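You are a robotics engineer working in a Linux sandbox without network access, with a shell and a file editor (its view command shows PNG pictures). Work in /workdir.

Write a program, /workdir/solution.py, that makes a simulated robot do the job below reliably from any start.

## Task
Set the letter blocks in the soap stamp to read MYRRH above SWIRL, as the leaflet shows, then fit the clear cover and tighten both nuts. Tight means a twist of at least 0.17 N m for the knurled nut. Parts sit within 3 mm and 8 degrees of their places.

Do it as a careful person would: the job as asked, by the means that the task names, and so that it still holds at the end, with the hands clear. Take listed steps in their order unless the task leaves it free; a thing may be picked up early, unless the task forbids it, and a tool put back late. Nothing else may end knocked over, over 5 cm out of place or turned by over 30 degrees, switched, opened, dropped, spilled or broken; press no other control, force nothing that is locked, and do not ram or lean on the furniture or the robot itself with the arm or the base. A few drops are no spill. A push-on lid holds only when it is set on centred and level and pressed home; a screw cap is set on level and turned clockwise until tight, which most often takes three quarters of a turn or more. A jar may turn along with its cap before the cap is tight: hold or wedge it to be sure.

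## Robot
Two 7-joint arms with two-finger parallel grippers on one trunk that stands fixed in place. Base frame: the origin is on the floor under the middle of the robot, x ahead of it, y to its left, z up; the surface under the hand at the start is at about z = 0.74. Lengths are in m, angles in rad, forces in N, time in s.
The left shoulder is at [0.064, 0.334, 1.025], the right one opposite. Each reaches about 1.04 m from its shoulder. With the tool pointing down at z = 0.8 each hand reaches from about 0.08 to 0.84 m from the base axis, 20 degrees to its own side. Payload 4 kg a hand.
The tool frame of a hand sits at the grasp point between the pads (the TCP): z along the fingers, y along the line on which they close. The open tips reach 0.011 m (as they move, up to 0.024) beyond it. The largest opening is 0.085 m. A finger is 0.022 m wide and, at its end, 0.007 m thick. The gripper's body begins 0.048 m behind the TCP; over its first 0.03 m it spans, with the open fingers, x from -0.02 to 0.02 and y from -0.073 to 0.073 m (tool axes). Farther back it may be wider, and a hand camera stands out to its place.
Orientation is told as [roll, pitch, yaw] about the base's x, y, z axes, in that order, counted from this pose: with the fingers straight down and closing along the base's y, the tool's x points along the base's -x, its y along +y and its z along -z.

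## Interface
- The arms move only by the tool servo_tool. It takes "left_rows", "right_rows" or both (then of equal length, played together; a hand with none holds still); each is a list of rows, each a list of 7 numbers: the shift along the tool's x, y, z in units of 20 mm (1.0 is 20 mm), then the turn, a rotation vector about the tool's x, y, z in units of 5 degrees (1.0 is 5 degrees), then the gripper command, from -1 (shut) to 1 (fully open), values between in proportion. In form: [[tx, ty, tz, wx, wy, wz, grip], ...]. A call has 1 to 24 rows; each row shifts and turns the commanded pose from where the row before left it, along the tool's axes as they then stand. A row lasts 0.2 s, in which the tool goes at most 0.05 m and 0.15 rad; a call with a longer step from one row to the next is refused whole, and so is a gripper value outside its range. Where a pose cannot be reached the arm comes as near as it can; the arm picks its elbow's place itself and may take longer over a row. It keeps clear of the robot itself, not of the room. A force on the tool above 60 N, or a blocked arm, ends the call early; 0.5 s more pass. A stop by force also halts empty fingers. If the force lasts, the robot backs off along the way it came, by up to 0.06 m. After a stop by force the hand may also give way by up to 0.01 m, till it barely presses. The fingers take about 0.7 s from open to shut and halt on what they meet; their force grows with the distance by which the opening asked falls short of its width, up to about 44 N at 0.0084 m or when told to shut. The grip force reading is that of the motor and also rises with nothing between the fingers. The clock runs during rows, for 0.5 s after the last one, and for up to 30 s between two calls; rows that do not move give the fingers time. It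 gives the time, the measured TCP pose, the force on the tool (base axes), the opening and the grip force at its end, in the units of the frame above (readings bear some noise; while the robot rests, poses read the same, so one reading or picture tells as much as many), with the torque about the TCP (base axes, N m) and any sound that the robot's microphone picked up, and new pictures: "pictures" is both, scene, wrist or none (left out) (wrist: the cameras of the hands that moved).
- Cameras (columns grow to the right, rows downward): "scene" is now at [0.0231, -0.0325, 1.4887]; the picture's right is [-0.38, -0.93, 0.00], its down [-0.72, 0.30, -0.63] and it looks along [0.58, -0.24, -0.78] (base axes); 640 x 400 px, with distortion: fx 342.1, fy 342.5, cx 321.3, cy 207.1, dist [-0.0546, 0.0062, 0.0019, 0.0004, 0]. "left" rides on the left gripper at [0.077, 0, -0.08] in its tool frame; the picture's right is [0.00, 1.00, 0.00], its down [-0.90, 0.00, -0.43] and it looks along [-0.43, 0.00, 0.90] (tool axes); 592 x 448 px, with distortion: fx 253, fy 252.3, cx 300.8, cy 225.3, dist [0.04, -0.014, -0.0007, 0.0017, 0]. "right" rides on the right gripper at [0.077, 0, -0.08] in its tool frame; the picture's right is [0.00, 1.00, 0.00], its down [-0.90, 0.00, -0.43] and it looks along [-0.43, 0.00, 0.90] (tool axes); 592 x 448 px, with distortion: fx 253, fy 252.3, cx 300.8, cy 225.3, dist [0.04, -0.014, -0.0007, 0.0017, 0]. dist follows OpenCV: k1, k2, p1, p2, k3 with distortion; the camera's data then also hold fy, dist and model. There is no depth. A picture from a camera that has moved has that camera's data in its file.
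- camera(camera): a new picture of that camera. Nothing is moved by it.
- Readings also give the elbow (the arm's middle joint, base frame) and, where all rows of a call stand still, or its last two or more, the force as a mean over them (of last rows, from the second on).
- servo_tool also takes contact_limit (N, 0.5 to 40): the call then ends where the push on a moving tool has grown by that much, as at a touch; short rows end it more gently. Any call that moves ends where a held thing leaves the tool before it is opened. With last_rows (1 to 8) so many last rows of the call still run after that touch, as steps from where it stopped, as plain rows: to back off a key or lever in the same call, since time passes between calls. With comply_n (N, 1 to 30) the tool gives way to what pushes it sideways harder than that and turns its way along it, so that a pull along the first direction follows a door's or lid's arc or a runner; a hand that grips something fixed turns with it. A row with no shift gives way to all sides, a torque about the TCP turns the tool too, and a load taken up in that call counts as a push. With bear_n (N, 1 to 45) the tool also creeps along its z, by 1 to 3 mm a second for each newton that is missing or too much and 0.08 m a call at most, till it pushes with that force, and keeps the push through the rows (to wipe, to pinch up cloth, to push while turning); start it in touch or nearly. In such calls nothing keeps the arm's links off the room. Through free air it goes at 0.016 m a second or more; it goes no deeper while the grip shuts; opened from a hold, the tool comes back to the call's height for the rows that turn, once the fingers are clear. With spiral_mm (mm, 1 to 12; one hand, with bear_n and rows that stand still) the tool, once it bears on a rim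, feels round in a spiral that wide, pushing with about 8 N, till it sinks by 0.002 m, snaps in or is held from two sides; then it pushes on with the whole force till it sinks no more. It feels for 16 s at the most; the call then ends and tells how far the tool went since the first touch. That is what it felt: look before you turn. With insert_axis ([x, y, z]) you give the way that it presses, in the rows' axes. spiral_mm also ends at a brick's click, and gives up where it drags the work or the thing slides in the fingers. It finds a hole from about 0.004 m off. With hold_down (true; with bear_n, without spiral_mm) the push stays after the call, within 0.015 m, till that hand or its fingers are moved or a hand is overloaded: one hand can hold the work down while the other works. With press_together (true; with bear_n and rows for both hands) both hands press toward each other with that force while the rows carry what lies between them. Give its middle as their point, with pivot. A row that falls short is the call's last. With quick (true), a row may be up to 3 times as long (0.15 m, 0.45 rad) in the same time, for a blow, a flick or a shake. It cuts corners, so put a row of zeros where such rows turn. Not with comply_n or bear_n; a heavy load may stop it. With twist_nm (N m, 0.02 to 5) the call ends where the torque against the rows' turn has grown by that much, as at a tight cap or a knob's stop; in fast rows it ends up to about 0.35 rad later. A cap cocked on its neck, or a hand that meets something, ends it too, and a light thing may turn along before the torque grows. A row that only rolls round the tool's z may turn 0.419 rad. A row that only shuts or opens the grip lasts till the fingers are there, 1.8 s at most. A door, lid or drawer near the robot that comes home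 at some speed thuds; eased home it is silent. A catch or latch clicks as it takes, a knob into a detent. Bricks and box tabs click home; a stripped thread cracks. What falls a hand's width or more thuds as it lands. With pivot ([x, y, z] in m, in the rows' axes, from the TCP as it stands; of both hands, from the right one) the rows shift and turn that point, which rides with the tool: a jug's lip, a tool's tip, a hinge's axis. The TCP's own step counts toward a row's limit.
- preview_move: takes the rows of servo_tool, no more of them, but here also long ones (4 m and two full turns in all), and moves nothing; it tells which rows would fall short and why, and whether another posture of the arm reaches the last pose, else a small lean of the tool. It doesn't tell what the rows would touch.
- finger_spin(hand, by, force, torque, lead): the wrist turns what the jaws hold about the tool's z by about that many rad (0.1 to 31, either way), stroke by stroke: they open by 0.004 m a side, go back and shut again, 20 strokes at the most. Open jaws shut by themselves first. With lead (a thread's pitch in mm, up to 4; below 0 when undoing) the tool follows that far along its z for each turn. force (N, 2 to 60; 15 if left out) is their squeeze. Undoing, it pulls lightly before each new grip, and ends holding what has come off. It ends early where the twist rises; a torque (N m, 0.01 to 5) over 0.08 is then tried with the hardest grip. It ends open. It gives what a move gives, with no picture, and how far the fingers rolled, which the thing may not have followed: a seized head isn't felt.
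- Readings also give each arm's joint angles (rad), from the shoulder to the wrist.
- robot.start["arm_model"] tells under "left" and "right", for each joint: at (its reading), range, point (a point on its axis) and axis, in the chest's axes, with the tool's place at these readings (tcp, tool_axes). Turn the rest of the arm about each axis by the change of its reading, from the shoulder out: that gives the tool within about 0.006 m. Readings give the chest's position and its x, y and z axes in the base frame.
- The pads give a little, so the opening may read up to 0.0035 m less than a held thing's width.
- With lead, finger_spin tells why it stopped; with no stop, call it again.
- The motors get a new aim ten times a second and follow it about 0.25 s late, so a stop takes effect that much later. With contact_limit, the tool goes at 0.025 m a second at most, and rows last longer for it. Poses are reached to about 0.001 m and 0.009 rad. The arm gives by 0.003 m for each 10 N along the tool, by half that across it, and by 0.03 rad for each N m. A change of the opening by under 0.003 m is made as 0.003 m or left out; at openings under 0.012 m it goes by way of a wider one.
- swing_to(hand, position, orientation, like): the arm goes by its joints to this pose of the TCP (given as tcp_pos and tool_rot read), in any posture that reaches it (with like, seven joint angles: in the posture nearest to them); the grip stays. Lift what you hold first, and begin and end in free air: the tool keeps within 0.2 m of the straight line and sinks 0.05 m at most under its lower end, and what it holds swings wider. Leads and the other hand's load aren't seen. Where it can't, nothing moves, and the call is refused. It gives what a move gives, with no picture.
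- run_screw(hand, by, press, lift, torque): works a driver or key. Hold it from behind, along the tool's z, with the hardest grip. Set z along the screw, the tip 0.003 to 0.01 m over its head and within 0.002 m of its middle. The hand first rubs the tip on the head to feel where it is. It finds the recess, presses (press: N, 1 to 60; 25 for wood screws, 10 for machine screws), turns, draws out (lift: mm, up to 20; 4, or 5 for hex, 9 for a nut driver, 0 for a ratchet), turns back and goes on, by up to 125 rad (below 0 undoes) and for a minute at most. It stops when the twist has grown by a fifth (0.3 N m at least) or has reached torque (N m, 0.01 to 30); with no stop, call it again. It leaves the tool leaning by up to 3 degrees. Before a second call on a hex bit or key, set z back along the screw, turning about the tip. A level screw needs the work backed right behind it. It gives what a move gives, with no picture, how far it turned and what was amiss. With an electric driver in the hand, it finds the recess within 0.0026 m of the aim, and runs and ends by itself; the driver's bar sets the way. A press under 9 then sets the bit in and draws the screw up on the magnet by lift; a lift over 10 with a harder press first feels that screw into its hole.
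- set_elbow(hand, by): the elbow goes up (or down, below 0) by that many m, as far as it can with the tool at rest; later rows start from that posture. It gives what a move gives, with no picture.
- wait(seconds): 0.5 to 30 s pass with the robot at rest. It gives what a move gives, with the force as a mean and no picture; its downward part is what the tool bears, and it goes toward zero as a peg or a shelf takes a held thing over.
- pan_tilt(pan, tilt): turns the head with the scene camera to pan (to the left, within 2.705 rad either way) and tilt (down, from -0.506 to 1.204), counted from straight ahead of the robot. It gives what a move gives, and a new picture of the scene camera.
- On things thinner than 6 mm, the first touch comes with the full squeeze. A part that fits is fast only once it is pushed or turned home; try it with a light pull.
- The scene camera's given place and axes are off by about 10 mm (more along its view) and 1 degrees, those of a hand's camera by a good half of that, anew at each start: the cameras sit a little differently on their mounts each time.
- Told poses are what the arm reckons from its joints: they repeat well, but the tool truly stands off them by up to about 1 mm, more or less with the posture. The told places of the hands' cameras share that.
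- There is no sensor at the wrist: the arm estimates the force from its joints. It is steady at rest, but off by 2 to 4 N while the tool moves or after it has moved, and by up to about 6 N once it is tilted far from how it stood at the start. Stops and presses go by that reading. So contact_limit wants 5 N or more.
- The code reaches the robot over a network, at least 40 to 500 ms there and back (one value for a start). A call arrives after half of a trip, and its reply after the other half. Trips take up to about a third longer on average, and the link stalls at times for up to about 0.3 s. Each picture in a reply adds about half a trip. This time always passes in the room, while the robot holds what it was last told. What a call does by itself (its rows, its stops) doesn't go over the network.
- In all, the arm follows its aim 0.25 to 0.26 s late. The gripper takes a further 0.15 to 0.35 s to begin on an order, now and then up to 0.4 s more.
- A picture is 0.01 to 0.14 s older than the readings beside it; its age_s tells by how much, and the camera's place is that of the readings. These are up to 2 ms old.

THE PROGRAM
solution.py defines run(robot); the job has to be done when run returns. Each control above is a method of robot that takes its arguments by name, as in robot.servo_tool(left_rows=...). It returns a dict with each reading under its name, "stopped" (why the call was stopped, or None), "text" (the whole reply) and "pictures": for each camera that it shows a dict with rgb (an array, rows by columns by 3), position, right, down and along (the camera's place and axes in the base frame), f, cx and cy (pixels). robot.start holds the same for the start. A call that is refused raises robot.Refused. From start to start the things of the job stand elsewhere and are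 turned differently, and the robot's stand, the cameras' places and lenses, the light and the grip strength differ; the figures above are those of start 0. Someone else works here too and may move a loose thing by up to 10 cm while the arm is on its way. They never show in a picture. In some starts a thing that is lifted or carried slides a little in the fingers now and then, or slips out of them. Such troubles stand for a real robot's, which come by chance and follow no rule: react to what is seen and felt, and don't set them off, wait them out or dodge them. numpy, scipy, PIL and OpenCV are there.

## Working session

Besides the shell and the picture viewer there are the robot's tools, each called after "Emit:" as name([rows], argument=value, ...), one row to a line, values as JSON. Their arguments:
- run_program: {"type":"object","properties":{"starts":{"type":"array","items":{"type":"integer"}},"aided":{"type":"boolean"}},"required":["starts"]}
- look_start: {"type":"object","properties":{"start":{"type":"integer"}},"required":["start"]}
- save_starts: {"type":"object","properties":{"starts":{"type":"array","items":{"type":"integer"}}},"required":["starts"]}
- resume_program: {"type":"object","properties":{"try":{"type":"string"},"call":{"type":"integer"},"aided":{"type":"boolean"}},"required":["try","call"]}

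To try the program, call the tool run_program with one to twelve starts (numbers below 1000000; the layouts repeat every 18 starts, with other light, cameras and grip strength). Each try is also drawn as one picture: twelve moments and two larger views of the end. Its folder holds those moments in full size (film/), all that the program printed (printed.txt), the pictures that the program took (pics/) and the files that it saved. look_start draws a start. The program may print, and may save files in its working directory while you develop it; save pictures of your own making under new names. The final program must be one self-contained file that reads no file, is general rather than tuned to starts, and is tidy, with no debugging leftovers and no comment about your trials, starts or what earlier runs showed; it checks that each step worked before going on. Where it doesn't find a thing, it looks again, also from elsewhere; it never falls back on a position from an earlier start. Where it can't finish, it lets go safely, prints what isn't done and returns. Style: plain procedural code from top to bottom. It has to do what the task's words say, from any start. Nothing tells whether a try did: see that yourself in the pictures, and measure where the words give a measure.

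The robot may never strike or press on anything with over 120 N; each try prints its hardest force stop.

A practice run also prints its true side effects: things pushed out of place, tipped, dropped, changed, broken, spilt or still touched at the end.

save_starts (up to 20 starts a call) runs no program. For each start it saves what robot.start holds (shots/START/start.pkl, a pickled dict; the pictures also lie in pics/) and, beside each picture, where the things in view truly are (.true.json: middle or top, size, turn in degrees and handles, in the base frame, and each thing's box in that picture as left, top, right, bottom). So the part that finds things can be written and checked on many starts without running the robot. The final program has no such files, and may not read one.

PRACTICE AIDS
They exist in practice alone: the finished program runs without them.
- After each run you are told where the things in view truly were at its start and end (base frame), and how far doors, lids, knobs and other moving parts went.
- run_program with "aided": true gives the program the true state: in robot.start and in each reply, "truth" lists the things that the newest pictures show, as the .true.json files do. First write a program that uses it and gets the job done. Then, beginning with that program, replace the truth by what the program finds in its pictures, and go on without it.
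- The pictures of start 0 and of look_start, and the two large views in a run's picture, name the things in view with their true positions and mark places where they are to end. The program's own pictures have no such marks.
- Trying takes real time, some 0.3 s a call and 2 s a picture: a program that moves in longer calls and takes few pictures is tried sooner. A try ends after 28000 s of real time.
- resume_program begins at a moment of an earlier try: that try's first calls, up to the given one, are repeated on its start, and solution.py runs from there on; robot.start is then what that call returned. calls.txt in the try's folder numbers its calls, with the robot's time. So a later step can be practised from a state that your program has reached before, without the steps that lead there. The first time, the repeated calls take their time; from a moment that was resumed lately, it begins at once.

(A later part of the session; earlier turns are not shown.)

```bash
cd /workdir && cat src/p6.py
```

```text
# ---------------------------------------------------------------- moving about

def hand_solids(width):
    """Boxes, in the tool frame, that enclose the gripper and its camera."""
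    tip, inner = tip_reach(width), width / 2
    pad = box((-0.011, 0.011), (inner, inner + 0.008), (tip - 0.038, tip))
    return [pad, pad * [1, -1, 1],
            box((-0.016, 0.016), (-inner - 0.028, inner + 0.028), (-0.05, tip - 0.034)),
            box((-0.022, 0.022), (-0.075, 0.075), (-0.085, -0.04)),
            box((-0.056, 0.1), (-0.046, 0.046), (-0.12, -0.083))]


def box_distance(points, corners):
    outside = np.maximum(corners.min(0) - points, points - corners.max(0)).clip(0)
    return np.linalg.norm(outside, axis=1).min(initial=1.0)


def hand_clearance(place, width, points):
    """How far the gripper at this place stays from these points and from the leaflets."""
    solids, local = hand_solids(width), to_local(place, points)
    return min([box_distance(local, solid) for solid in solids]
               + [leaflet_clearance(to_base(place, np.vstack(solids))).min()])


def moving_solids(hand):
    """The gripper and its load, in the tool frame."""
    return hand_solids(opening(hand)) + (state.load.solids if state.load and hand == "right" else [])


def outline(place, hand="right"):
    return to_base(place, np.vstack(moving_solids(hand)))


def hovering(place, hand="right"):
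    """The place above this one at which the hand and its load are over all that stands on the table."""
    return raised(place, max(0.0, SAFE_HEIGHT - outline(place, hand)[:, 2].min()))


def rise(hand="right"):
    if hovering(state.aim[hand], hand)[0][2] > state.aim[hand][0][2] + 2 * MM:
        glide(hovering(state.aim[hand], hand), hand=hand)


def path_is_clear(hand, first, last):
    for angles in np.linspace(first, last, 14)[1:-1]:
        corners = outline(forward_kinematics(hand, angles)[0], hand)
        if corners[:, 2].min() < SAFE_HEIGHT - 4 * MM or leaflet_clearance(corners).min() < 0.012:
            return False
    return True


def travel(place, hand="right", then=()):
    """Takes the tool over the table to a place, in a posture that also suits the places that follow."""
    angles = find_posture(hand, [place, *then])
    if angles is None or leaflet_clearance(outline(place, hand)).min() < 5 * MM:
        return False
    rise(hand)
    if not path_is_clear(hand, joints(hand), angles):
        detour = find_posture(hand, [(np.array([0.5, shoulder(hand)[1], 0.96]), tool_frame(math.pi))])
        detour[6] = (joints(hand)[6] + angles[6]) / 2
        swing(hand, forward_kinematics(hand, detour)[0], detour)
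    return swing(hand, place, angles)


def park(hand):
    travel((np.array([0.38, 0.3 if hand == "left" else -0.42, 1.03]), tool_frame(math.pi)), hand)


# ---------------------------------------------------------------- carrying

def cheapest_way(costs, start, goal):
    """The cells, as row and column, from start to goal along which the costs add up to the least."""
    diagonal = np.array([[0.4, 0, 0.4], [0, 0, 0], [0.4, 0, 0.4]])
    to_go = np.full(costs.shape, np.inf)
    to_go[goal] = 0
    for _ in range(sum(costs.shape)):
        to_go = np.minimum(to_go, grey_erosion(to_go, structure=-diagonal, mode="nearest") + costs)
    to_go, way = np.pad(to_go, 1, constant_values=np.inf), [start]
    while way[-1] != goal:
        row, column = way[-1]
        down, across = divmod((to_go[row:row + 3, column:column + 3] + diagonal).argmin(), 3)
        way.append((row + down - 1, column + across - 1))
    return way


def way_over_table(heights, start, goal):
    """Points from start to goal that keep, where they can, to bare table within easy reach."""
    spots = MAP[::4, ::4]
    radius = round(np.abs(corners_of(state.load.thing)[:, 1]).max() / MAP_CELL) + 4
    beneath = cv2.dilate(heights, cv2.getStructuringElement(cv2.MORPH_ELLIPSE, (2 * radius + 1,) * 2))[::4, ::4]
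    x, y = spots[..., 0], spots[..., 1]
    outlying = (x > 0.66) | (y > -0.02) | (np.linalg.norm((spots - shoulder("right"))[..., :2], axis=2) > 0.62)
    costs = (1 + 3 * outlying + 9 * ((x < 0.34) | (y < -0.72))
             + 3 * (beneath > 0) + 4 * (beneath > TABLE + BLOCK_HEIGHT + 2 * MM))
    first, last = (tuple(np.clip(map_cells(point)[::-1] // 4, 0, np.array(costs.shape) - 1)) for point in (start, goal))
    way = [spots[cell][:2] for cell in cheapest_way(costs, first, last)]
    return np.vstack([start[:2], gaussian_filter1d(way, 1.5, axis=0, mode="nearest")[2:-2], goal[:2]])


def least_height(tool, heights):
    """The height at which the tool, otherwise placed so, has the hand and its load just on these heights."""
    lifts = []
    for solid in moving_solids("right"):
        corners, footprint = to_base(tool, solid), np.zeros(heights.shape, np.uint8)
        cv2.fillConvexPoly(footprint, cv2.convexHull(map_cells(corners)), 1)
        lifts.append(heights[footprint > 0].max(initial=TABLE) - corners[:, 2].min())
    return tool[0][2] + max(lifts)


def low_way(goal, angles):
    """Tool places that take the load to just over its goal, no higher than they must be, ending in this posture."""
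    start, offset = state.aim["right"], state.load.hold[0]
    heights = height_map(state.load.thing, SPARE_TOP)
    way = way_over_table(heights, to_base(start, offset), to_base(goal, offset))

    # The tool turns the way round that its joints allow, on the part of the way that is far from the leaflets.
    between = [forward_kinematics("right", q)[0][1] for q in np.linspace(joints("right"), angles, 12)]
    bearings = np.unwrap([yaw_and_lean(rotation) for rotation in (start[1], *between, goal[1])], axis=0)
    shares = np.r_[0, np.cumsum((np.maximum(way[1:, 0], way[:-1, 0]) < 0.65) + 1e-3)]
    stages = np.c_[way, bearings[0] + np.outer(shares / shares[-1], bearings[-1] - bearings[0])]
    along = np.r_[0, np.cumsum(np.linalg.norm(np.diff(stages, axis=0) * [1, 1, 0.12, 0.12], axis=1) + 1e-9)]
    even = np.linspace(0, along[-1], math.ceil(along[-1] / 0.014) + 1)
    tools = []
    for x, y, yaw, lean in zip(*(np.interp(even, along, column) for column in stages.T)):
        tools.append((np.array([x, y, TABLE]) - tool_frame(yaw, lean) @ offset, tool_frame(yaw, lean)))

    # Low things may have been overlooked while blocks are still about, and to the left of the work area.
    bare = np.where((MAP[..., 1] > -0.02) | (state.load.thing.kind == "block"), TABLE + 0.021, TABLE + 0.007)
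    heights = np.maximum(cv2.dilate(heights, np.ones((7, 7), np.uint8)) + 0.012, bare)
    needed = np.array([least_height(tool, heights) for tool in tools])
    needed[-1] = max(needed[-1], goal[0][2] + 5 * MM)
    ramps = needed - 1.5 * (np.abs(even[:, None] - even) - 0.014).clip(0)
    return [(np.r_[tool[0][:2], z], tool[1]) for tool, z in zip(tools, ramps.max(1))]


def carry(goal):
    """Takes the load to just over this place of the tool, low down so that it cannot fall far. True if it got there."""
    angles = find_posture("right", [raised(goal, 0.065), goal])
    if angles is None:
        return False
    way = low_way(goal, angles)
    if (all(leaflet_clearance(outline(place)).min() > 3 * MM for place in way)
            and all(find_posture("right", way[i:i + 4:3]) is not None for i in range(0, len(way), 3))):
        glide(*way, way[-1], way[-1], step=0.026)
        distance, angle = apart(tool_place(), way[-1])
        log("carried", len(way), ((tool_place()[0] - way[-1][0]) / MM).round(1), round(angle, 3), "z", round(max(p[0][2] for p in way), 3), way[-1][0][2].round(3), (joints("right") - angles).round(1))
        if distance < 2 * MM and angle < 0.03:
            return True
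    log("high carry")
    return travel(hovering(goal), then=[goal])


# ---------------------------------------------------------------- taking things and putting them down

def grip_spot(thing):
    """Where a thing is pinched, its extent along its x and y there, and the level that the tips stay over."""
    if thing.rest != "upright":
        low, high = corners_of(thing).min(0), corners_of(thing).max(0)
        return [(low[0] + high[0]) / 2, 0, 0], (high - low)[:2], low[2]
    return {"block": ([0, 0, -5.5 * MM], (HEAD_LENGTH, HEAD_WIDTH), -BLOCK_HEIGHT),
            "nut": ([0, 0, -5.5 * MM], (2 * NUT_RADIUS, 2 * NUT_RADIUS), -NUT_HEIGHT),
            "cover": ([0, 0, 11.5 * MM], (HANDLE_LENGTH, HANDLE_WIDTH), 0.0),
            "body": ([0, 0, -4 * MM], (BODY_LENGTH, BODY_WIDTH), -BODY_HEIGHT)}[thing.kind]


def make_grasp(thing, turn, lean, shift=0.0):
    """The grasp with the tool turned so against the thing, and shifted along the thing's x."""
    spot, extent, floor = grip_spot(thing)
    width = extent[1] if abs(math.sin(turn)) < 0.5 else extent[0]
    rotation = tool_frame(turn, lean)
    tip = np.array(spot) + [shift, 0, 0] + 5.5 * MM * rotation[:, 2]
    tip[2] = max(tip[2], floor + 2.5 * MM + 11 * MM * math.sin(lean))
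    tool = within(thing.place, drawn_back((tip, rotation), tip_reach(width)))
    return SimpleNamespace(tool=tool, width=width, lean=lean, turn=turn, shift=shift,
                           opening=min(FULL_OPENING, width + (15 if width > 0.05 else 11) * MM))


def upright_grasps(thing):
    """The grasps with which a thing can be fitted. A block is taken off its middle, away from its neighbour."""
    if thing.kind == "nut":
        return [make_grasp(thing, turn, 0.0) for turn in np.arange(12) * math.pi / 6]
    shifts = {"block": [4 * MM], "body": [0.0, 0.012, -0.012, 0.024, -0.024]}.get(thing.kind, [0.0])
    return [make_grasp(thing, turn, 0.0, shift) for shift in shifts for turn in (0.0, math.pi)]


def watch_place(grasp):
    """The tool drawn back along the fingers, from where the camera has the thing in sight."""
    lowest = to_base(grasp.tool, np.vstack(hand_solids(grasp.opening)))[:, 2].min()
    return drawn_back(grasp.tool, max(0.06, (SAFE_HEIGHT - lowest) / math.cos(grasp.lean)))


def best_grasp(thing, grasps):
    """Of the grasps that have room and are in reach, the one with the most room and the least turning.

    When several tries in a row have missed, the next best ones get their turn.
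    """
    points = obstacles(thing.place[0], thing)
    for grasp in grasps:
        grasp.room = hand_clearance(grasp.tool, grasp.opening, points)
    ranked = sorted(grasps, key=lambda grasp: (-round(min(grasp.room, 8 * MM), 3), abs(grasp.shift),
                                               apart(grasp.tool, tool_place())[1]))
    usable = (grasp for grasp in ranked if grasp.room > 0.5 * MM
              and find_posture("right", [watch_place(grasp), grasp.tool, raised(grasp.tool, 0.07)]) is not None)
    choices = list(itertools.islice(usable, state.misses // 2 + 1))
    return choices[state.misses // 2 % len(choices)] if choices else None


def any_grasp(thing):
    """The least leaning grasp with which a thing can be brought to a better spot, or None."""
    count = 12 if thing.kind == "nut" and thing.rest == "upright" else 4 if thing.kind == "block" else 2
    for lean in (0.0, 0.2, 0.35, 0.5, 0.65, 0.8):
        grasp = best_grasp(thing, [make_grasp(thing, turn, lean) for turn in np.arange(count) * 2 * math.pi / count])
        if grasp:
            return grasp
    return None


def seen_again(thing, view):
    """The thing as this view shows it, turned like before if it has like sides; None if it is not there."""
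    if thing.kind == "body":
        return stamp() if refit_body(view) else None
    if thing.rest != "upright" and match_outline(view, thing, 4 * MM, [0]).score > 0.6:
        return thing
    forget(thing)
    for other in note(view):
        alike = (other.kind, other.letter, other.rest) == (thing.kind, thing.letter, thing.rest)
        if alike and flat_distance(other.place[0], thing.place[0]) < 0.02:
            if thing.kind == "cover" and other.place[1][:, 0] @ thing.place[1][:, 0] < 0:
                other.place = other.place[0], about_z(math.pi) @ other.place[1]
            return other
    state.lost_at = thing.place[0]
    return None


def take(thing, grasp):
    """Looks at the thing from close by and grips it. False if it is not where it was."""
    state.misses += 1
    rise()
    set_opening(grasp.opening)
    if not travel(watch_place(grasp), then=[grasp.tool, raised(grasp.tool, 0.07)]):
        raise Mishap("the hand did not get to the part")
    planned, thing = grasp, seen_again(thing, look())
    if thing is None:
        return False
    grasp = make_grasp(thing, planned.turn, planned.lean, planned.shift)
    distance, angle = apart(grasp.tool, planned.tool)
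    if distance > 0.012 or angle > 0.2:
        return False
    glide(drawn_back(grasp.tool, 0.025))
    state.lost_at = thing.place[0]
    forget(thing)
    if not glide(grasp.tool, step=0.005, contact_limit=8):
        if apart(tool_place(), grasp.tool)[0] > 5 * MM:
            raise Mishap("the fingers met something on their way down")
        glide(drawn_back(state.aim["right"], 1.5 * MM))
    at_grip = tool_place()
    set_opening(0.0)
    if abs(opening() - grasp.width) > 3.5 * MM:
        raise Mishap("the fingers did not close on the part as they should")
    hold = within(inverse(grasp.tool), thing.place)
    hold[0][[0, 2]] = to_local(at_grip, thing.place[0])[[0, 2]]
    pick_up(thing, hold)
    return True


def pick_up(thing, hold):
    """Notes that the fingers hold this thing, at this place of the tool frame."""
    state.load = SimpleNamespace(thing=thing, hold=hold, width=opening(), solids=solids_of(moved(thing, hold)))
    state.lost_at, state.misses = None, 0


def tool_for(place):
    """The tool's place that brings the load to this place."""
    return within(place, inverse(state.load.hold))


def release():
    width, state.load = state.load.width, None
    set_opening(width + 8 * MM)
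    rise()


def free_places(wanted, tipping):
    """Level places for the load, tipped so, that have room all round; those near the wanted spot first."""
    corners = corners_of(state.load.thing, tipping)
    spots = np.array(list(itertools.product(np.arange(0.385, 0.59, 0.02), np.arange(-0.56, -0.09, 0.02))))
    for spot in sorted(spots, key=lambda spot: flat_distance(spot, wanted)):
        points = obstacles(spot, state.load.thing)
        places = [level_place(*spot, TABLE - corners[:, 2].min(), yaw) for yaw in np.arange(12) * math.pi / 6]
        tools = [tool_for((place[0], place[1] @ tipping)) for place in places]
        for place, tool in sorted(zip(places, tools), key=lambda pair: apart(pair[1], tool_place())[1]):
            if (box_distance(to_local(place, points)[:, :2], corners[:, :2]) > 0.03
                    and hand_clearance(tool, state.load.width + 8 * MM, points) > 8 * MM):
                yield place, tool


def put_down(suits=lambda place: True, tipping=np.eye(3), wanted=None):
    """Sets the load, tipped so, on a free spot that suits, near the wanted one or else near by. Then looks at it."""
    thing = state.load.thing
    for place, tool in free_places(wanted or tool_place()[0], tipping):
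        if suits(place) and carry(tool):
            lowest = to_base(tool, np.vstack(hand_solids(opening())))[:, 2].min()
            glide(raised(tool, TABLE + MM - lowest), step=0.002, contact_limit=6)
            release()
            state.body = place if thing.kind == "body" else state.body
            state.lost_at = place[0]
            note(look_over(place[0]))
            return
    raise Mishap("there is no room to put the part down")


def bring_nearer(thing, suits):
    """Carries a thing, in whatever grasp reaches it, to a free spot that suits."""
    grasp = any_grasp(thing)
    if grasp is None:
        forget(thing)
        raise Mishap("a part cannot be reached")
    if take(thing, grasp):
        put_down(lambda place: suits(moved(thing, place)))


# ---------------------------------------------------------------- getting hold of parts, fallen ones too

def tipping_grasp(thing, least_room):
    """A steeply leaning grasp of a fallen part, whose closing line it can be tipped about; or None."""
    shift = {"top": 9 * MM, "cone": 0.0}.get(thing.rest, 7 * MM)
    grasp = best_grasp(thing, [make_grasp(thing, 0.0, math.radians(50), shift)])
    return grasp if grasp and grasp.room > least_room else None


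def raise_up(thing):
    """One step toward standing a fallen part up: tips it over, or lays it where there is room for that."""
    forget(thing)
    for seen in note(look_over(thing.place[0])):
        if seen.kind == thing.kind and seen.rest != "upright" and flat_distance(seen.place[0], thing.place[0]) < 0.025:
            grasp = tipping_grasp(seen, 4 * MM)
            if grasp is None:
                bring_nearer(seen, lambda laid: tipping_grasp(laid, 10 * MM))
            elif take(seen, grasp):
                put_down(tipping=about_y(-math.radians(min(90, RESTS[seen.kind][seen.rest][0]))))
            return


def rescue(kind, turn):
    """Pinches what looks like such a part where one was lost, however and wherever it lies, and sets it down."""
    for _ in range(2):
        view = look_over(state.lost_at)
        known = [solid for thing in state.things if thing.kind != "cover" and thing.rest == "upright"
                 for solid in solids_of(thing)] + (body_solids(state.body) if kind == "block" else [])
        found = [place for place in patches(view, MATERIAL[kind], SPARE_TOP, 0.8e-4, 1.5e-3, known)
                 if flat_distance(place[0], state.lost_at) < 0.09]
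        if not found:
            return
        point, axes = min(found, key=lambda place: flat_distance(place[0], state.lost_at))
        state.lost_at = point
    set_opening(0.036)
    for yaw in heading(axes[:, 0]) + turn + np.array([0, math.pi]):
        tool = np.r_[point[:2], TABLE + tip_reach(opening())], tool_frame(yaw)
        if travel(raised(tool, 0.1), then=[tool]):
            glide(tool, step=0.005, contact_limit=6)
            glide(raised(state.aim["right"], 4 * MM))
            set_opening(0.0)
            if opening() < 8 * MM:
                set_opening(0.036)
                return
            origin = tip_reach(opening()) * UP if kind == "cover" else (tip_reach(opening()) - 0.014) * UP
            pick_up(make_thing(kind, None), (origin, FINGERS_DOWN))
            glide(raised(state.aim["right"], 0.025), step=0.005)
            put_down()
            return


def gather(kind):
    """Sees to it that all parts of a kind that are still to be fitted are known, and stand upright on the table."""
    def fallen():
        return [thing for thing in state.things if thing.kind == kind and thing.rest != "upright"]

    for attempt in range(15):
        if not parts_missing(kind):
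            return
        if fallen():
            raise_up(max(fallen(), key=lambda thing: thing.score))
        elif attempt % 5 == 0 or state.lost_at is None:
            search(lambda: fallen() or not parts_missing(kind), state.body[0] if state.lost_at is None else state.lost_at)
        else:
            rescue(kind, (attempt % 5 - 1) * 3 * math.pi / 4)
    raise GiveUp(f"a {kind} was not found")


def fitting_grasp(thing, goals):
    """A grasp with which the thing can be brought straight to one of the goals, or None."""
    def leads_to(grasp, goal):
        tool = within(goal, within(inverse(thing.place), grasp.tool))
        return find_posture("right", [raised(tool, 0.065), tool]) is not None

    return best_grasp(thing, [grasp for grasp in upright_grasps(thing) if any(leads_to(grasp, goal) for goal in goals)])


def fetch(kind, letter, goals):
    """Gets such a part into the fingers, held so that it can go to one of the goals."""
    for _ in range(8):
        gather(kind)
        parts = [thing for thing in state.things if (thing.kind, thing.letter, thing.rest) == (kind, letter, "upright")]
        thing = min(parts, key=lambda thing: flat_distance(thing.place[0], state.body[0]))
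        grasp = fitting_grasp(thing, goals)
        if grasp is None:
            bring_nearer(thing, lambda laid: fitting_grasp(laid, goals))
        elif take(thing, grasp):
            return
    raise Mishap("the part could not be taken")
```

```bash
cd /workdir && cat src/p2.py src/p3.py
```

```text
# ---------------------------------------------------------------- pictures

def aim_view(view, errors):
    """The view with the camera where it truly is, given these errors of its told place."""
    position, axes = view["told"]
    turn = Rotation.from_rotvec(errors[3:6]).as_matrix()
    return {**view, "position": position + axes @ errors[:3] - errors[6] * UP, "axes": axes @ turn}


def make_view(picture, blinds):
    """A picture with its camera and the solids that block its sight; the bare table is 1 in each colour."""
    told_axes = np.stack([picture["right"], picture["down"], picture["along"]], 1)
    view = aim_view({"rgb": picture["rgb"].astype(np.float32), "blinds": blinds,
                     "told": (np.array(picture["position"]), Rotation.from_matrix(told_axes).as_matrix()),
                     "focal": np.array([picture["f"], picture["fy"]]),
                     "centre": np.array([picture["cx"], picture["cy"]]),
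                     "dist": np.array(picture["dist"], float)}, state.errors)
    pixels = project(view, plane_grid(0.24, 0.42, 0.004) + [0.55, -0.3, TABLE]).reshape(-1, 2)
    pixels = pixels[in_picture(view, pixels)].astype(int)
    colours = view["rgb"][pixels[:, 1], pixels[:, 0]] if len(pixels) > 200 else view["rgb"].reshape(-1, 3)
    light = colours.mean(1)
    grey = (np.ptp(colours, axis=1) < 0.25 * light) & (light > 0.5 * np.percentile(light, 80))
    view["rgb"] /= np.median(colours[grey] if grey.any() else colours, axis=0).clip(1)
    return view


def look():
    """A view from the right hand, with the camera's told position brought in line with that of the tool."""
    picture = state.robot.camera(camera="right")["pictures"]["right"]
    state.camera_offsets.append(picture["position"] - to_base(tool_place(), CAMERA_MOUNT) - height_error())
    blinds = [to_base(tool_place(), solid) for solid in finger_solids(opening())]
    if flat_distance(tool_place("left")[0], tool_place()[0]) < 0.2:
        blinds += [to_base(tool_place("left"), solid) for solid in finger_solids(opening("left"))]
    if state.load:
        solids = [to_base(tool_place(), solid) for solid in state.load.solids]
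        blinds += solids[:1] if state.load.thing.kind == "cover" else solids
    return make_view({**picture, "position": picture["position"] - np.median(state.camera_offsets, axis=0)}, blinds)


def project(view, points):
    local = (np.asarray(points) - view["position"]) @ view["axes"]
    depth = np.maximum(local[..., 2], 0.005)
    x, y = local[..., 0] / depth, local[..., 1] / depth
    k1, k2, p1, p2, k3 = view["dist"]
    r2 = np.minimum(x * x + y * y, 3.0)
    radial = 1 + r2 * (k1 + r2 * (k2 + r2 * k3))
    bent = np.stack([x * radial + 2 * p1 * x * y + p2 * (r2 + 2 * x * x),
                     y * radial + 2 * p2 * x * y + p1 * (r2 + 2 * y * y)], -1)
    return bent * view["focal"] + view["centre"]


def on_level(view, pixel, z):
    """Where the ray through this pixel meets the level z."""
    bent = (np.asarray(pixel, float) - view["centre"]) / view["focal"]
    straight = cv2.undistortPoints(bent.reshape(1, 1, 2), np.eye(3), view["dist"]).ravel()
    ray = view["axes"] @ np.r_[straight, 1.0]
    return view["position"] + ray * (z - view["position"][2]) / min(ray[2], -0.05)


def in_picture(view, pixels, margin=2):
    rows, columns = view["rgb"].shape[:2]
    return ((pixels >= margin) & (pixels <= np.array([columns, rows]) - 1 - margin)).all(-1)


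def sample(image, pixels):
    return map_coordinates(image, [pixels[..., 1], pixels[..., 0]], order=1, mode="nearest")


def plane_grid(half_length, half_width, cell):
    """Points of the local x-y plane, as the pixels of a picture with x to the right and y up."""
    columns, rows = round(half_length / cell), round(half_width / cell)
    x, y = np.meshgrid(np.arange(-columns, columns + 1), np.arange(rows, -rows - 1, -1))
    return np.stack([x, y, 0 * x], -1) * cell


def rectify(view, image, points):
    pixels = project(view, points).astype(np.float32)
    return cv2.remap(image, pixels[..., 0], pixels[..., 1], cv2.INTER_LINEAR)


def smooth(image, sigma):
    return cv2.GaussianBlur(image.astype(np.float32), (0, 0), sigma)


def tealness(view):
    red, green, blue = cv2.split(view["rgb"])
    return smooth((green + blue) / 2 - red, 0.7)


def materials(view):
    """For each material, how much each pixel looks like it, from 0 to 1."""
    if "materials" not in view:
        red, green, blue = cv2.split(smooth(view["rgb"], 0.8))
        light = (red + green + blue) / 3
        warm, ruddy = (red - blue) / (light + 0.1), (red - green) / (light + 0.1)
        grey = ramp(-np.abs(warm), -0.09, -0.05) * ramp(light, 0.45, 0.6) + 1e-3
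        relative = light * smooth(grey, 18) / smooth(grey * light, 18).clip(1e-4)
        wood = ramp(ruddy, 0.12, 0.3) * ramp(warm, 0.2, 0.4)
        sallow = ramp(warm - 1.2 * ruddy, 0.03, 0.09) * ramp(warm, 0.07, 0.15) * ramp(light, 0.2, 0.3)
        bright = ramp(relative, 1.12, 1.28) * ramp(warm, -0.01, 0.02)
        view["materials"] = {
            "teal": ramp(-warm, 0.15, 0.35) * ramp(light, 0.1, 0.2),
            "wood": wood,
            "cream": np.maximum(sallow, bright) * ramp(-ruddy, -0.16, -0.1),
            "dark": ramp(-light, -0.55, -0.42) * ramp(-np.maximum(np.abs(warm), np.abs(ruddy)), -0.2, -0.12),
            "paper": ramp(light, 1.0, 1.2) * ramp(warm, 0.0, 0.03) * ramp(-warm, -0.2, -0.14)}
    return view["materials"]


def ramp(values, low, high):
    return ((values - low) / (high - low)).clip(0, 1)


def finger_solids(width):
    """Convex pieces, in the tool frame, that enclose the fingers."""
    tip, inner = tip_reach(width), width / 2
    pad = box((-0.0115, 0.0115), (inner, inner + 0.009), (tip - 0.038, tip))
    link = np.vstack([box((-0.016, 0.016), (inner, inner + 0.024), (tip - 0.05, tip - 0.033)),
                      box((-0.02, 0.02), (0.003, 0.075), (-0.06,))])
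    return [pad, link, pad * [1, -1, 1], link * [1, -1, 1]]


def solids_mask(view, solids, grow=0):
    """The pixels that these convex solids cover."""
    mask = np.zeros(view["rgb"].shape[:2], np.uint8)
    for solid in solids:
        corners = np.round(project(view, solid).clip(-3000, 3000) * 8).astype(np.int32)
        cv2.fillConvexPoly(mask, cv2.convexHull(corners), 1, shift=3)
    return cv2.dilate(mask, np.ones((2 * grow + 1,) * 2, np.uint8))


def hidden_mask(view, solids=()):
    """The pixels behind the fingers, their load or these solids."""
    return solids_mask(view, view["blinds"], 4) | solids_mask(view, solids, 2)


# ---------------------------------------------------------------- fitting outlines to edges

def polygon_marks(corners, spacing, gap=0.0):
    """Points along a closed polygon, gap away from its corners, and its direction at each."""
    points, directions = [], []
    for first, second in zip(corners, np.roll(corners, -1, axis=0)):
        length = np.linalg.norm(second - first)
        count = max(1, round((length - 2 * gap) / spacing))
        along = gap + (np.arange(count) + 0.5) / count * (length - 2 * gap)
        points.append(first + along[:, None] * (second - first) / length)
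        directions.append(np.tile((second - first) / length, (count, 1)))
    return np.vstack(points), np.vstack(directions)


def rectangle(length, width):
    return np.array([[1, 1, 0], [-1, 1, 0], [-1, -1, 0], [1, -1, 0]]) * [length / 2, width / 2, 0]


def join_marks(marks):
    return tuple(np.vstack(part) for part in zip(*marks))


def find_edges(view, image, place, marks, reach, hidden, least_step):
    """For each visible mark, the steepest rise toward its left within reach pixels.

    Gives the marks that have one, its pixel and the normal there, and how many were visible.
    """
    points, directions = marks
    pixels = project(view, to_base(place, points))
    tangents = project(view, to_base(place, points + 1e-4 * directions)) - pixels
    normals = tangents[:, ::-1] * [1, -1] / np.linalg.norm(tangents, axis=1, keepdims=True).clip(1e-9)
    visible = in_picture(view, pixels, reach + 2) & (sample(hidden, pixels) == 0)
    offsets = np.arange(-reach - 0.75, reach + 0.76, 0.25)
    profiles = sample(image, pixels[:, None] + offsets[:, None] * normals[:, None])
    slopes = profiles[:, 6:] - profiles[:, :-6]
    best = slopes.argmax(1)
    found = visible & (best > 0) & (best < slopes.shape[1] - 1) & (slopes.max(1) > least_step)
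    near = np.abs(np.arange(slopes.shape[1]) - best[:, None]) <= 4
    weights = (slopes - 0.7 * slopes.max(1, keepdims=True)).clip(0) * near + 1e-12
    shifts = weights @ offsets[3:-3] / weights.sum(1)
    seen = pixels + shifts[:, None] * normals
    return (points[found], seen[found], normals[found]), int(visible.sum())


def edge_errors(view, place, edges):
    points, seen, normals = edges
    return ((project(view, to_base(place, points)) - seen) * normals).sum(1)


def solve(errors, guess, scale=0.4):
    return least_squares(errors, guess, loss="soft_l1", f_scale=scale, x_scale="jac", max_nfev=30).x


# ---------------------------------------------------------------- the stamp body

def block_solids(place):
    head = box((-HEAD_LENGTH / 2, HEAD_LENGTH / 2), (-HEAD_WIDTH / 2, HEAD_WIDTH / 2), (0, -HEAD_HEIGHT))
    shank = box((-SHANK_LENGTH / 2, SHANK_LENGTH / 2), (-SHANK_WIDTH / 2, SHANK_WIDTH / 2),
                (-HEAD_HEIGHT, -SHANK_END))
    return [to_base(place, head), to_base(place, shank)]


def seat_place(body, slot):
    return to_base(body, SOCKETS[slot] + HEAD_HEIGHT * UP), body[1]


def cover_place(body):
    return raised(body, COVER_SEAT)


def nut_place(body, end, height=NUT_SEAT):
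    return to_base(body, STUDS[end] + height * UP), body[1]


def body_marks():
    socket = rectangle(SOCKET_LENGTH, SOCKET_WIDTH)[::-1]
    marks = [polygon_marks(socket + SOCKETS[slot], 2.5 * MM, 1.5 * MM)
             for slot in range(len(TEXT)) if slot not in state.filled]
    return join_marks(marks + [polygon_marks(rectangle(BODY_LENGTH, BODY_WIDTH), 3 * MM, 3 * MM)])


def body_slab(body, depth):
    return to_base(body, box((-BODY_LENGTH / 2, BODY_LENGTH / 2), (-BODY_WIDTH / 2, BODY_WIDTH / 2), (0, -depth)))


def body_solids(body):
    """What stands up from the body's top face and cannot be seen through."""
    solids = [block_solids(seat_place(body, slot))[0] for slot in state.filled]
    for stud in STUDS:
        solids.append(to_base(body, stud + drum(7.5 * MM, (0, COLLAR_HEIGHT), 12)))
        solids.append(to_base(body, stud + drum(3 * MM, (COLLAR_HEIGHT, STUD_HEIGHT), 8)))
    if state.covered:
        solids.append(cover_solids(cover_place(body))[0])
    return solids + [nut_solids(nut_place(body, end))[0] for end in state.nutted]


def fit_body(view, guess):
    """Refines the body's place on its edges. Gives the place, the share that fits, and the edges."""
    teal, marks = tealness(view), body_marks()
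    values = np.r_[guess[0], heading(guess[1][:, 0])]
    height_weight = 1e5 if state.calibrated else 1.0
    for reach in (5, 3, 2, 1.5):
        body = level_place(*values)
        hidden = hidden_mask(view, body_solids(body))
        edges, visible = find_edges(view, teal, body, marks, reach, hidden, 0.02)
        if len(edges[0]) < 30:
            return guess, 0.0, edges
        values = solve(lambda v: np.r_[edge_errors(view, level_place(*v), edges),
                                       height_weight * (v[2] - guess[0][2])], values)
    body = level_place(*values)
    return body, (np.abs(edge_errors(view, body, edges)) < 0.8).sum() / visible, edges


# ---------------------------------------------------------------- matching shapes

def peak_offset(before, peak, after):
    """Where a parabola through three evenly spaced values peaks, from the middle one."""
    bend = before - 2 * peak + after
    return float(np.clip((before - after) / (2 * bend), -0.5, 0.5)) if bend < 0 else 0.0


def best_match(view, image, pattern, guess, reach, turns, cell):
    """Shifts and turns a pattern on its level. Gives the best correlation and the place for it.

    pattern(place) draws the thing as seen from above in its own axes, with pixels of size cell.
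    """
    results = []
    for turn in turns:
        place = guess[0], about_z(turn) @ guess[1]
        drawing = pattern(place)
        steps = round(reach / cell)
        grid = plane_grid((drawing.shape[1] // 2 + steps) * cell, (drawing.shape[0] // 2 + steps) * cell, cell)
        scores = cv2.matchTemplate(rectify(view, image, to_base(place, grid)), drawing, cv2.TM_CCOEFF_NORMED)
        row, column = np.unravel_index(scores.argmax(), scores.shape)
        padded = np.pad(scores, 1, mode="reflect")
        x = column - steps + peak_offset(*padded[row + 1, column:column + 3])
        y = steps - row - peak_offset(*padded[row:row + 3, column + 1])
        results.append((float(scores.max()), to_base(place, [x * cell, y * cell, 0])))
    scores = [score for score, _ in results]
    best = int(np.argmax(scores))
    between = peak_offset(*scores[best - 1:best + 2]) if 0 < best < len(turns) - 1 else 0.0
    turn = np.interp(best + between, range(len(turns)), turns)
    return scores[best], (results[best][1], about_z(turn) @ guess[1])


def silhouette(view, place, parts, half_length, half_width, cell):
    """Convex parts, each with its shade, drawn where the camera sees them on the level of place."""
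    canvas = np.zeros(plane_grid(half_length, half_width, cell).shape[:2], np.uint8)
    middle = np.array(canvas.shape[::-1]) // 2
    eye = to_local(place, view["position"])
    for solid, shade in parts:
        rays = to_local(place, solid) - eye
        flat = eye[:2] - rays[:, :2] * eye[2] / np.minimum(rays[:, 2:], -0.01)
        corners = np.round((flat * [1, -1] / cell + middle) * 16).astype(np.int32)
        cv2.fillConvexPoly(canvas, cv2.convexHull(corners), 255 * shade, cv2.LINE_AA, 4)
    return smooth(canvas / 255, 1.0)


def patches(view, material, level, least_area, most_area, known=()):
    """The patches of a material that have such an area, as places on this level with x along their length.

    What lies behind the known solids is left out.
    """
    cell, kernel = 1.5 * MM, np.ones((3, 3), np.uint8)
    below = np.r_[on_level(view, view["centre"] - [0, 60], level)[:2], level]
    half = min(0.32, 1.3 * (view["position"][2] - level))
    grid = plane_grid(half, half, cell) + below
    mask = (rectify(view, materials(view)[material] * (1 - hidden_mask(view, known)), grid) > 0.5).astype(np.uint8)
    mask = cv2.morphologyEx(cv2.morphologyEx(mask, cv2.MORPH_CLOSE, kernel), cv2.MORPH_OPEN, kernel)
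    _, labels, stats, _ = cv2.connectedComponentsWithStats(mask)
    found = [grid[labels == label] for label in range(1, len(stats))
             if least_area < stats[label, 4] * cell ** 2 < most_area]
    return [(points.mean(0), about_z(heading(np.linalg.eigh(np.cov(points.T))[1][:, 2])))
            for points in found if not behind_leaflet(view, points.mean(0))]


def fully_seen(view, solids):
    """Whether these solids lie within the picture, and not behind the fingers."""
    inside = in_picture(view, project(view, np.vstack(solids))).all()
    return inside and not (solids_mask(view, solids) & hidden_mask(view)).any()


# ---------------------------------------------------------------- the leaflets

def paper_rim(view):
    """Points of the table's level along the lower rim of the paper that hangs into the picture."""
    paper = cv2.morphologyEx((materials(view)["paper"] > 0.5).astype(np.uint8), cv2.MORPH_CLOSE,
                             np.ones((7, 7), np.uint8))
    _, labels, stats, _ = cv2.connectedComponentsWithStats(paper)
    paper = np.isin(labels, 1 + np.flatnonzero((stats[1:, 1] < 3) & (stats[1:, 4] > 400)))
    rim = [on_level(view, (column, np.flatnonzero(paper[:, column])[-1] + 1), TABLE)
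           for column in range(0, paper.shape[1], 2) if paper[:, column].any()]
    return [point for point in rim if abs(point[1] - view["position"][1]) < 0.27]


def find_leaflets(views):
    """Each leaflet as the place of the middle of its foot, with x outward, and its half length."""
    points, leaflets = np.array([point for view in views for point in paper_rim(view)]), []
    while len(points) > 12:
        lines = []
        for angle in np.radians(np.arange(-12, 12.1, 0.5)):
            depths = points @ about_z(angle)[:, 0]
            near = np.abs(depths[:, None] - depths) < 3 * MM
            lines.append((near.sum(1).max(), angle, near[near.sum(1).argmax()]))
        _, angle, on_line = max(lines, key=lambda line: line[0])
        local = points @ about_z(angle)
        along = np.sort(local[on_line, 1])
        run = max(np.split(along, np.flatnonzero(np.diff(along) > 0.05) + 1), key=len)
        if len(run) < 12 or run[-1] - run[0] < 0.03:
            break
        middle = about_z(angle) @ [np.median(local[on_line, 0]), (run[0] + run[-1]) / 2, TABLE]
        leaflets.append(((middle, about_z(angle)), (run[-1] - run[0]) / 2))
        points = points[(local[:, 1] < run[0] - 0.09) | (local[:, 1] > run[-1] + 0.09)]
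    return leaflets


def leaflet_clearance(points):
    """How far each point stays from the leaning leaflets; below 0 it lies behind one."""
    clearance = np.ones(len(points))
    for foot, half_length in state.leaflets:
        x, y, z = to_local(foot, points).T
        ahead = z * math.sin(LEAFLET_LEAN) - x * math.cos(LEAFLET_LEAN)
        clearance = np.minimum(clearance, np.maximum(ahead, np.abs(y) - half_length))
    return clearance


def behind_leaflet(view, point):
    """Whether the ray to this point meets a leaflet, so that what it shows is only printed."""
    ray = (point - view["position"]) * (view["position"][2] - TABLE) / (view["position"][2] - point[2])
    return (leaflet_clearance(view["position"] + np.linspace(0, 1, 30)[:, None] * ray) < 0).any()


# ---------------------------------------------------------------- finding the body, and the camera by it

def body_parts(body):
    sockets = [to_base(body, rectangle(SOCKET_LENGTH, SOCKET_WIDTH) + socket) for socket in SOCKETS]
    return [(body_slab(body, 12 * MM), 1)] + [(solid, 0) for solid in sockets + body_solids(body)]


def match_body(view, guess, reach, turns):
    """Looks for the body around a guess. Gives its place, the share of its edges that fit, and these."""
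    teal = materials(view)["teal"]
    for cell, reach, turns in ((2 * MM, reach, turns), (1 * MM, 4 * MM, range(-6, 7, 2))):
        _, guess = best_match(view, teal, lambda place: silhouette(
            view, place, body_parts(place), 0.088, 0.052, cell), guess, reach, np.radians(turns), cell)
    return fit_body(view, right_way_round(view, guess))


def right_way_round(view, body):
    """The body's two ends are alike: the blocks that are set tell which is which, else its last place."""
    def fitness(place):
        reads = [match_face(view, seat_place(place, slot), TEXT[slot], 2 * MM, [0])[0] for slot in state.filled]
        kept = place[1][:, 0] @ state.body[1][:, 0] > 0 if state.body else 0
        return sum(read > 0.78 for read in reads) + kept / 2

    return max((body, (body[0], about_z(math.pi) @ body[1])), key=fitness)


def find_body(views):
    """The body's place in the view that shows it best, or None."""
    best, most = None, 50
    for view in views:
        for patch in patches(view, "teal", TABLE + BODY_HEIGHT, 0.002, 0.02):
            body, share, edges = match_body(view, patch, 0.03, range(0, 360 if state.filled else 180, 8))
            if share > 0.45 and share * len(edges[0]) > most:
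                best, most = body, share * len(edges[0])
    return best


def calibrate(views, body):
    """Finds the errors and the body's place that best explain these views of it. True if they do it well."""
    fits = [match_body(view, body, 0.02, range(-9, 10, 3)) for view in views]
    seen = [(view, edges) for view, (_, share, edges) in zip(views, fits) if share > 0.5]
    if len(seen) < 3:
        return False

    def place_of(values):
        return level_place(values[7], values[8], TABLE + BODY_HEIGHT, values[9])

    def misfits(values):
        parts = [edge_errors(aim_view(view, values), place_of(values), edges) for view, edges in seen]
        return np.concatenate(parts + [values[:3] / 0.006, values[3:6] / 0.01, values[6:7] / 0.001])

    values = solve(misfits, np.r_[state.errors, body[0][:2], heading(body[1][:, 0])], scale=1.0)
    log("calibrate", len(seen), np.median(np.abs(misfits(values))).round(2))
    if np.median(np.abs(misfits(values))) < 0.5:
        state.errors, state.body, state.calibrated = values[:7], place_of(values), True
    return state.calibrated
```

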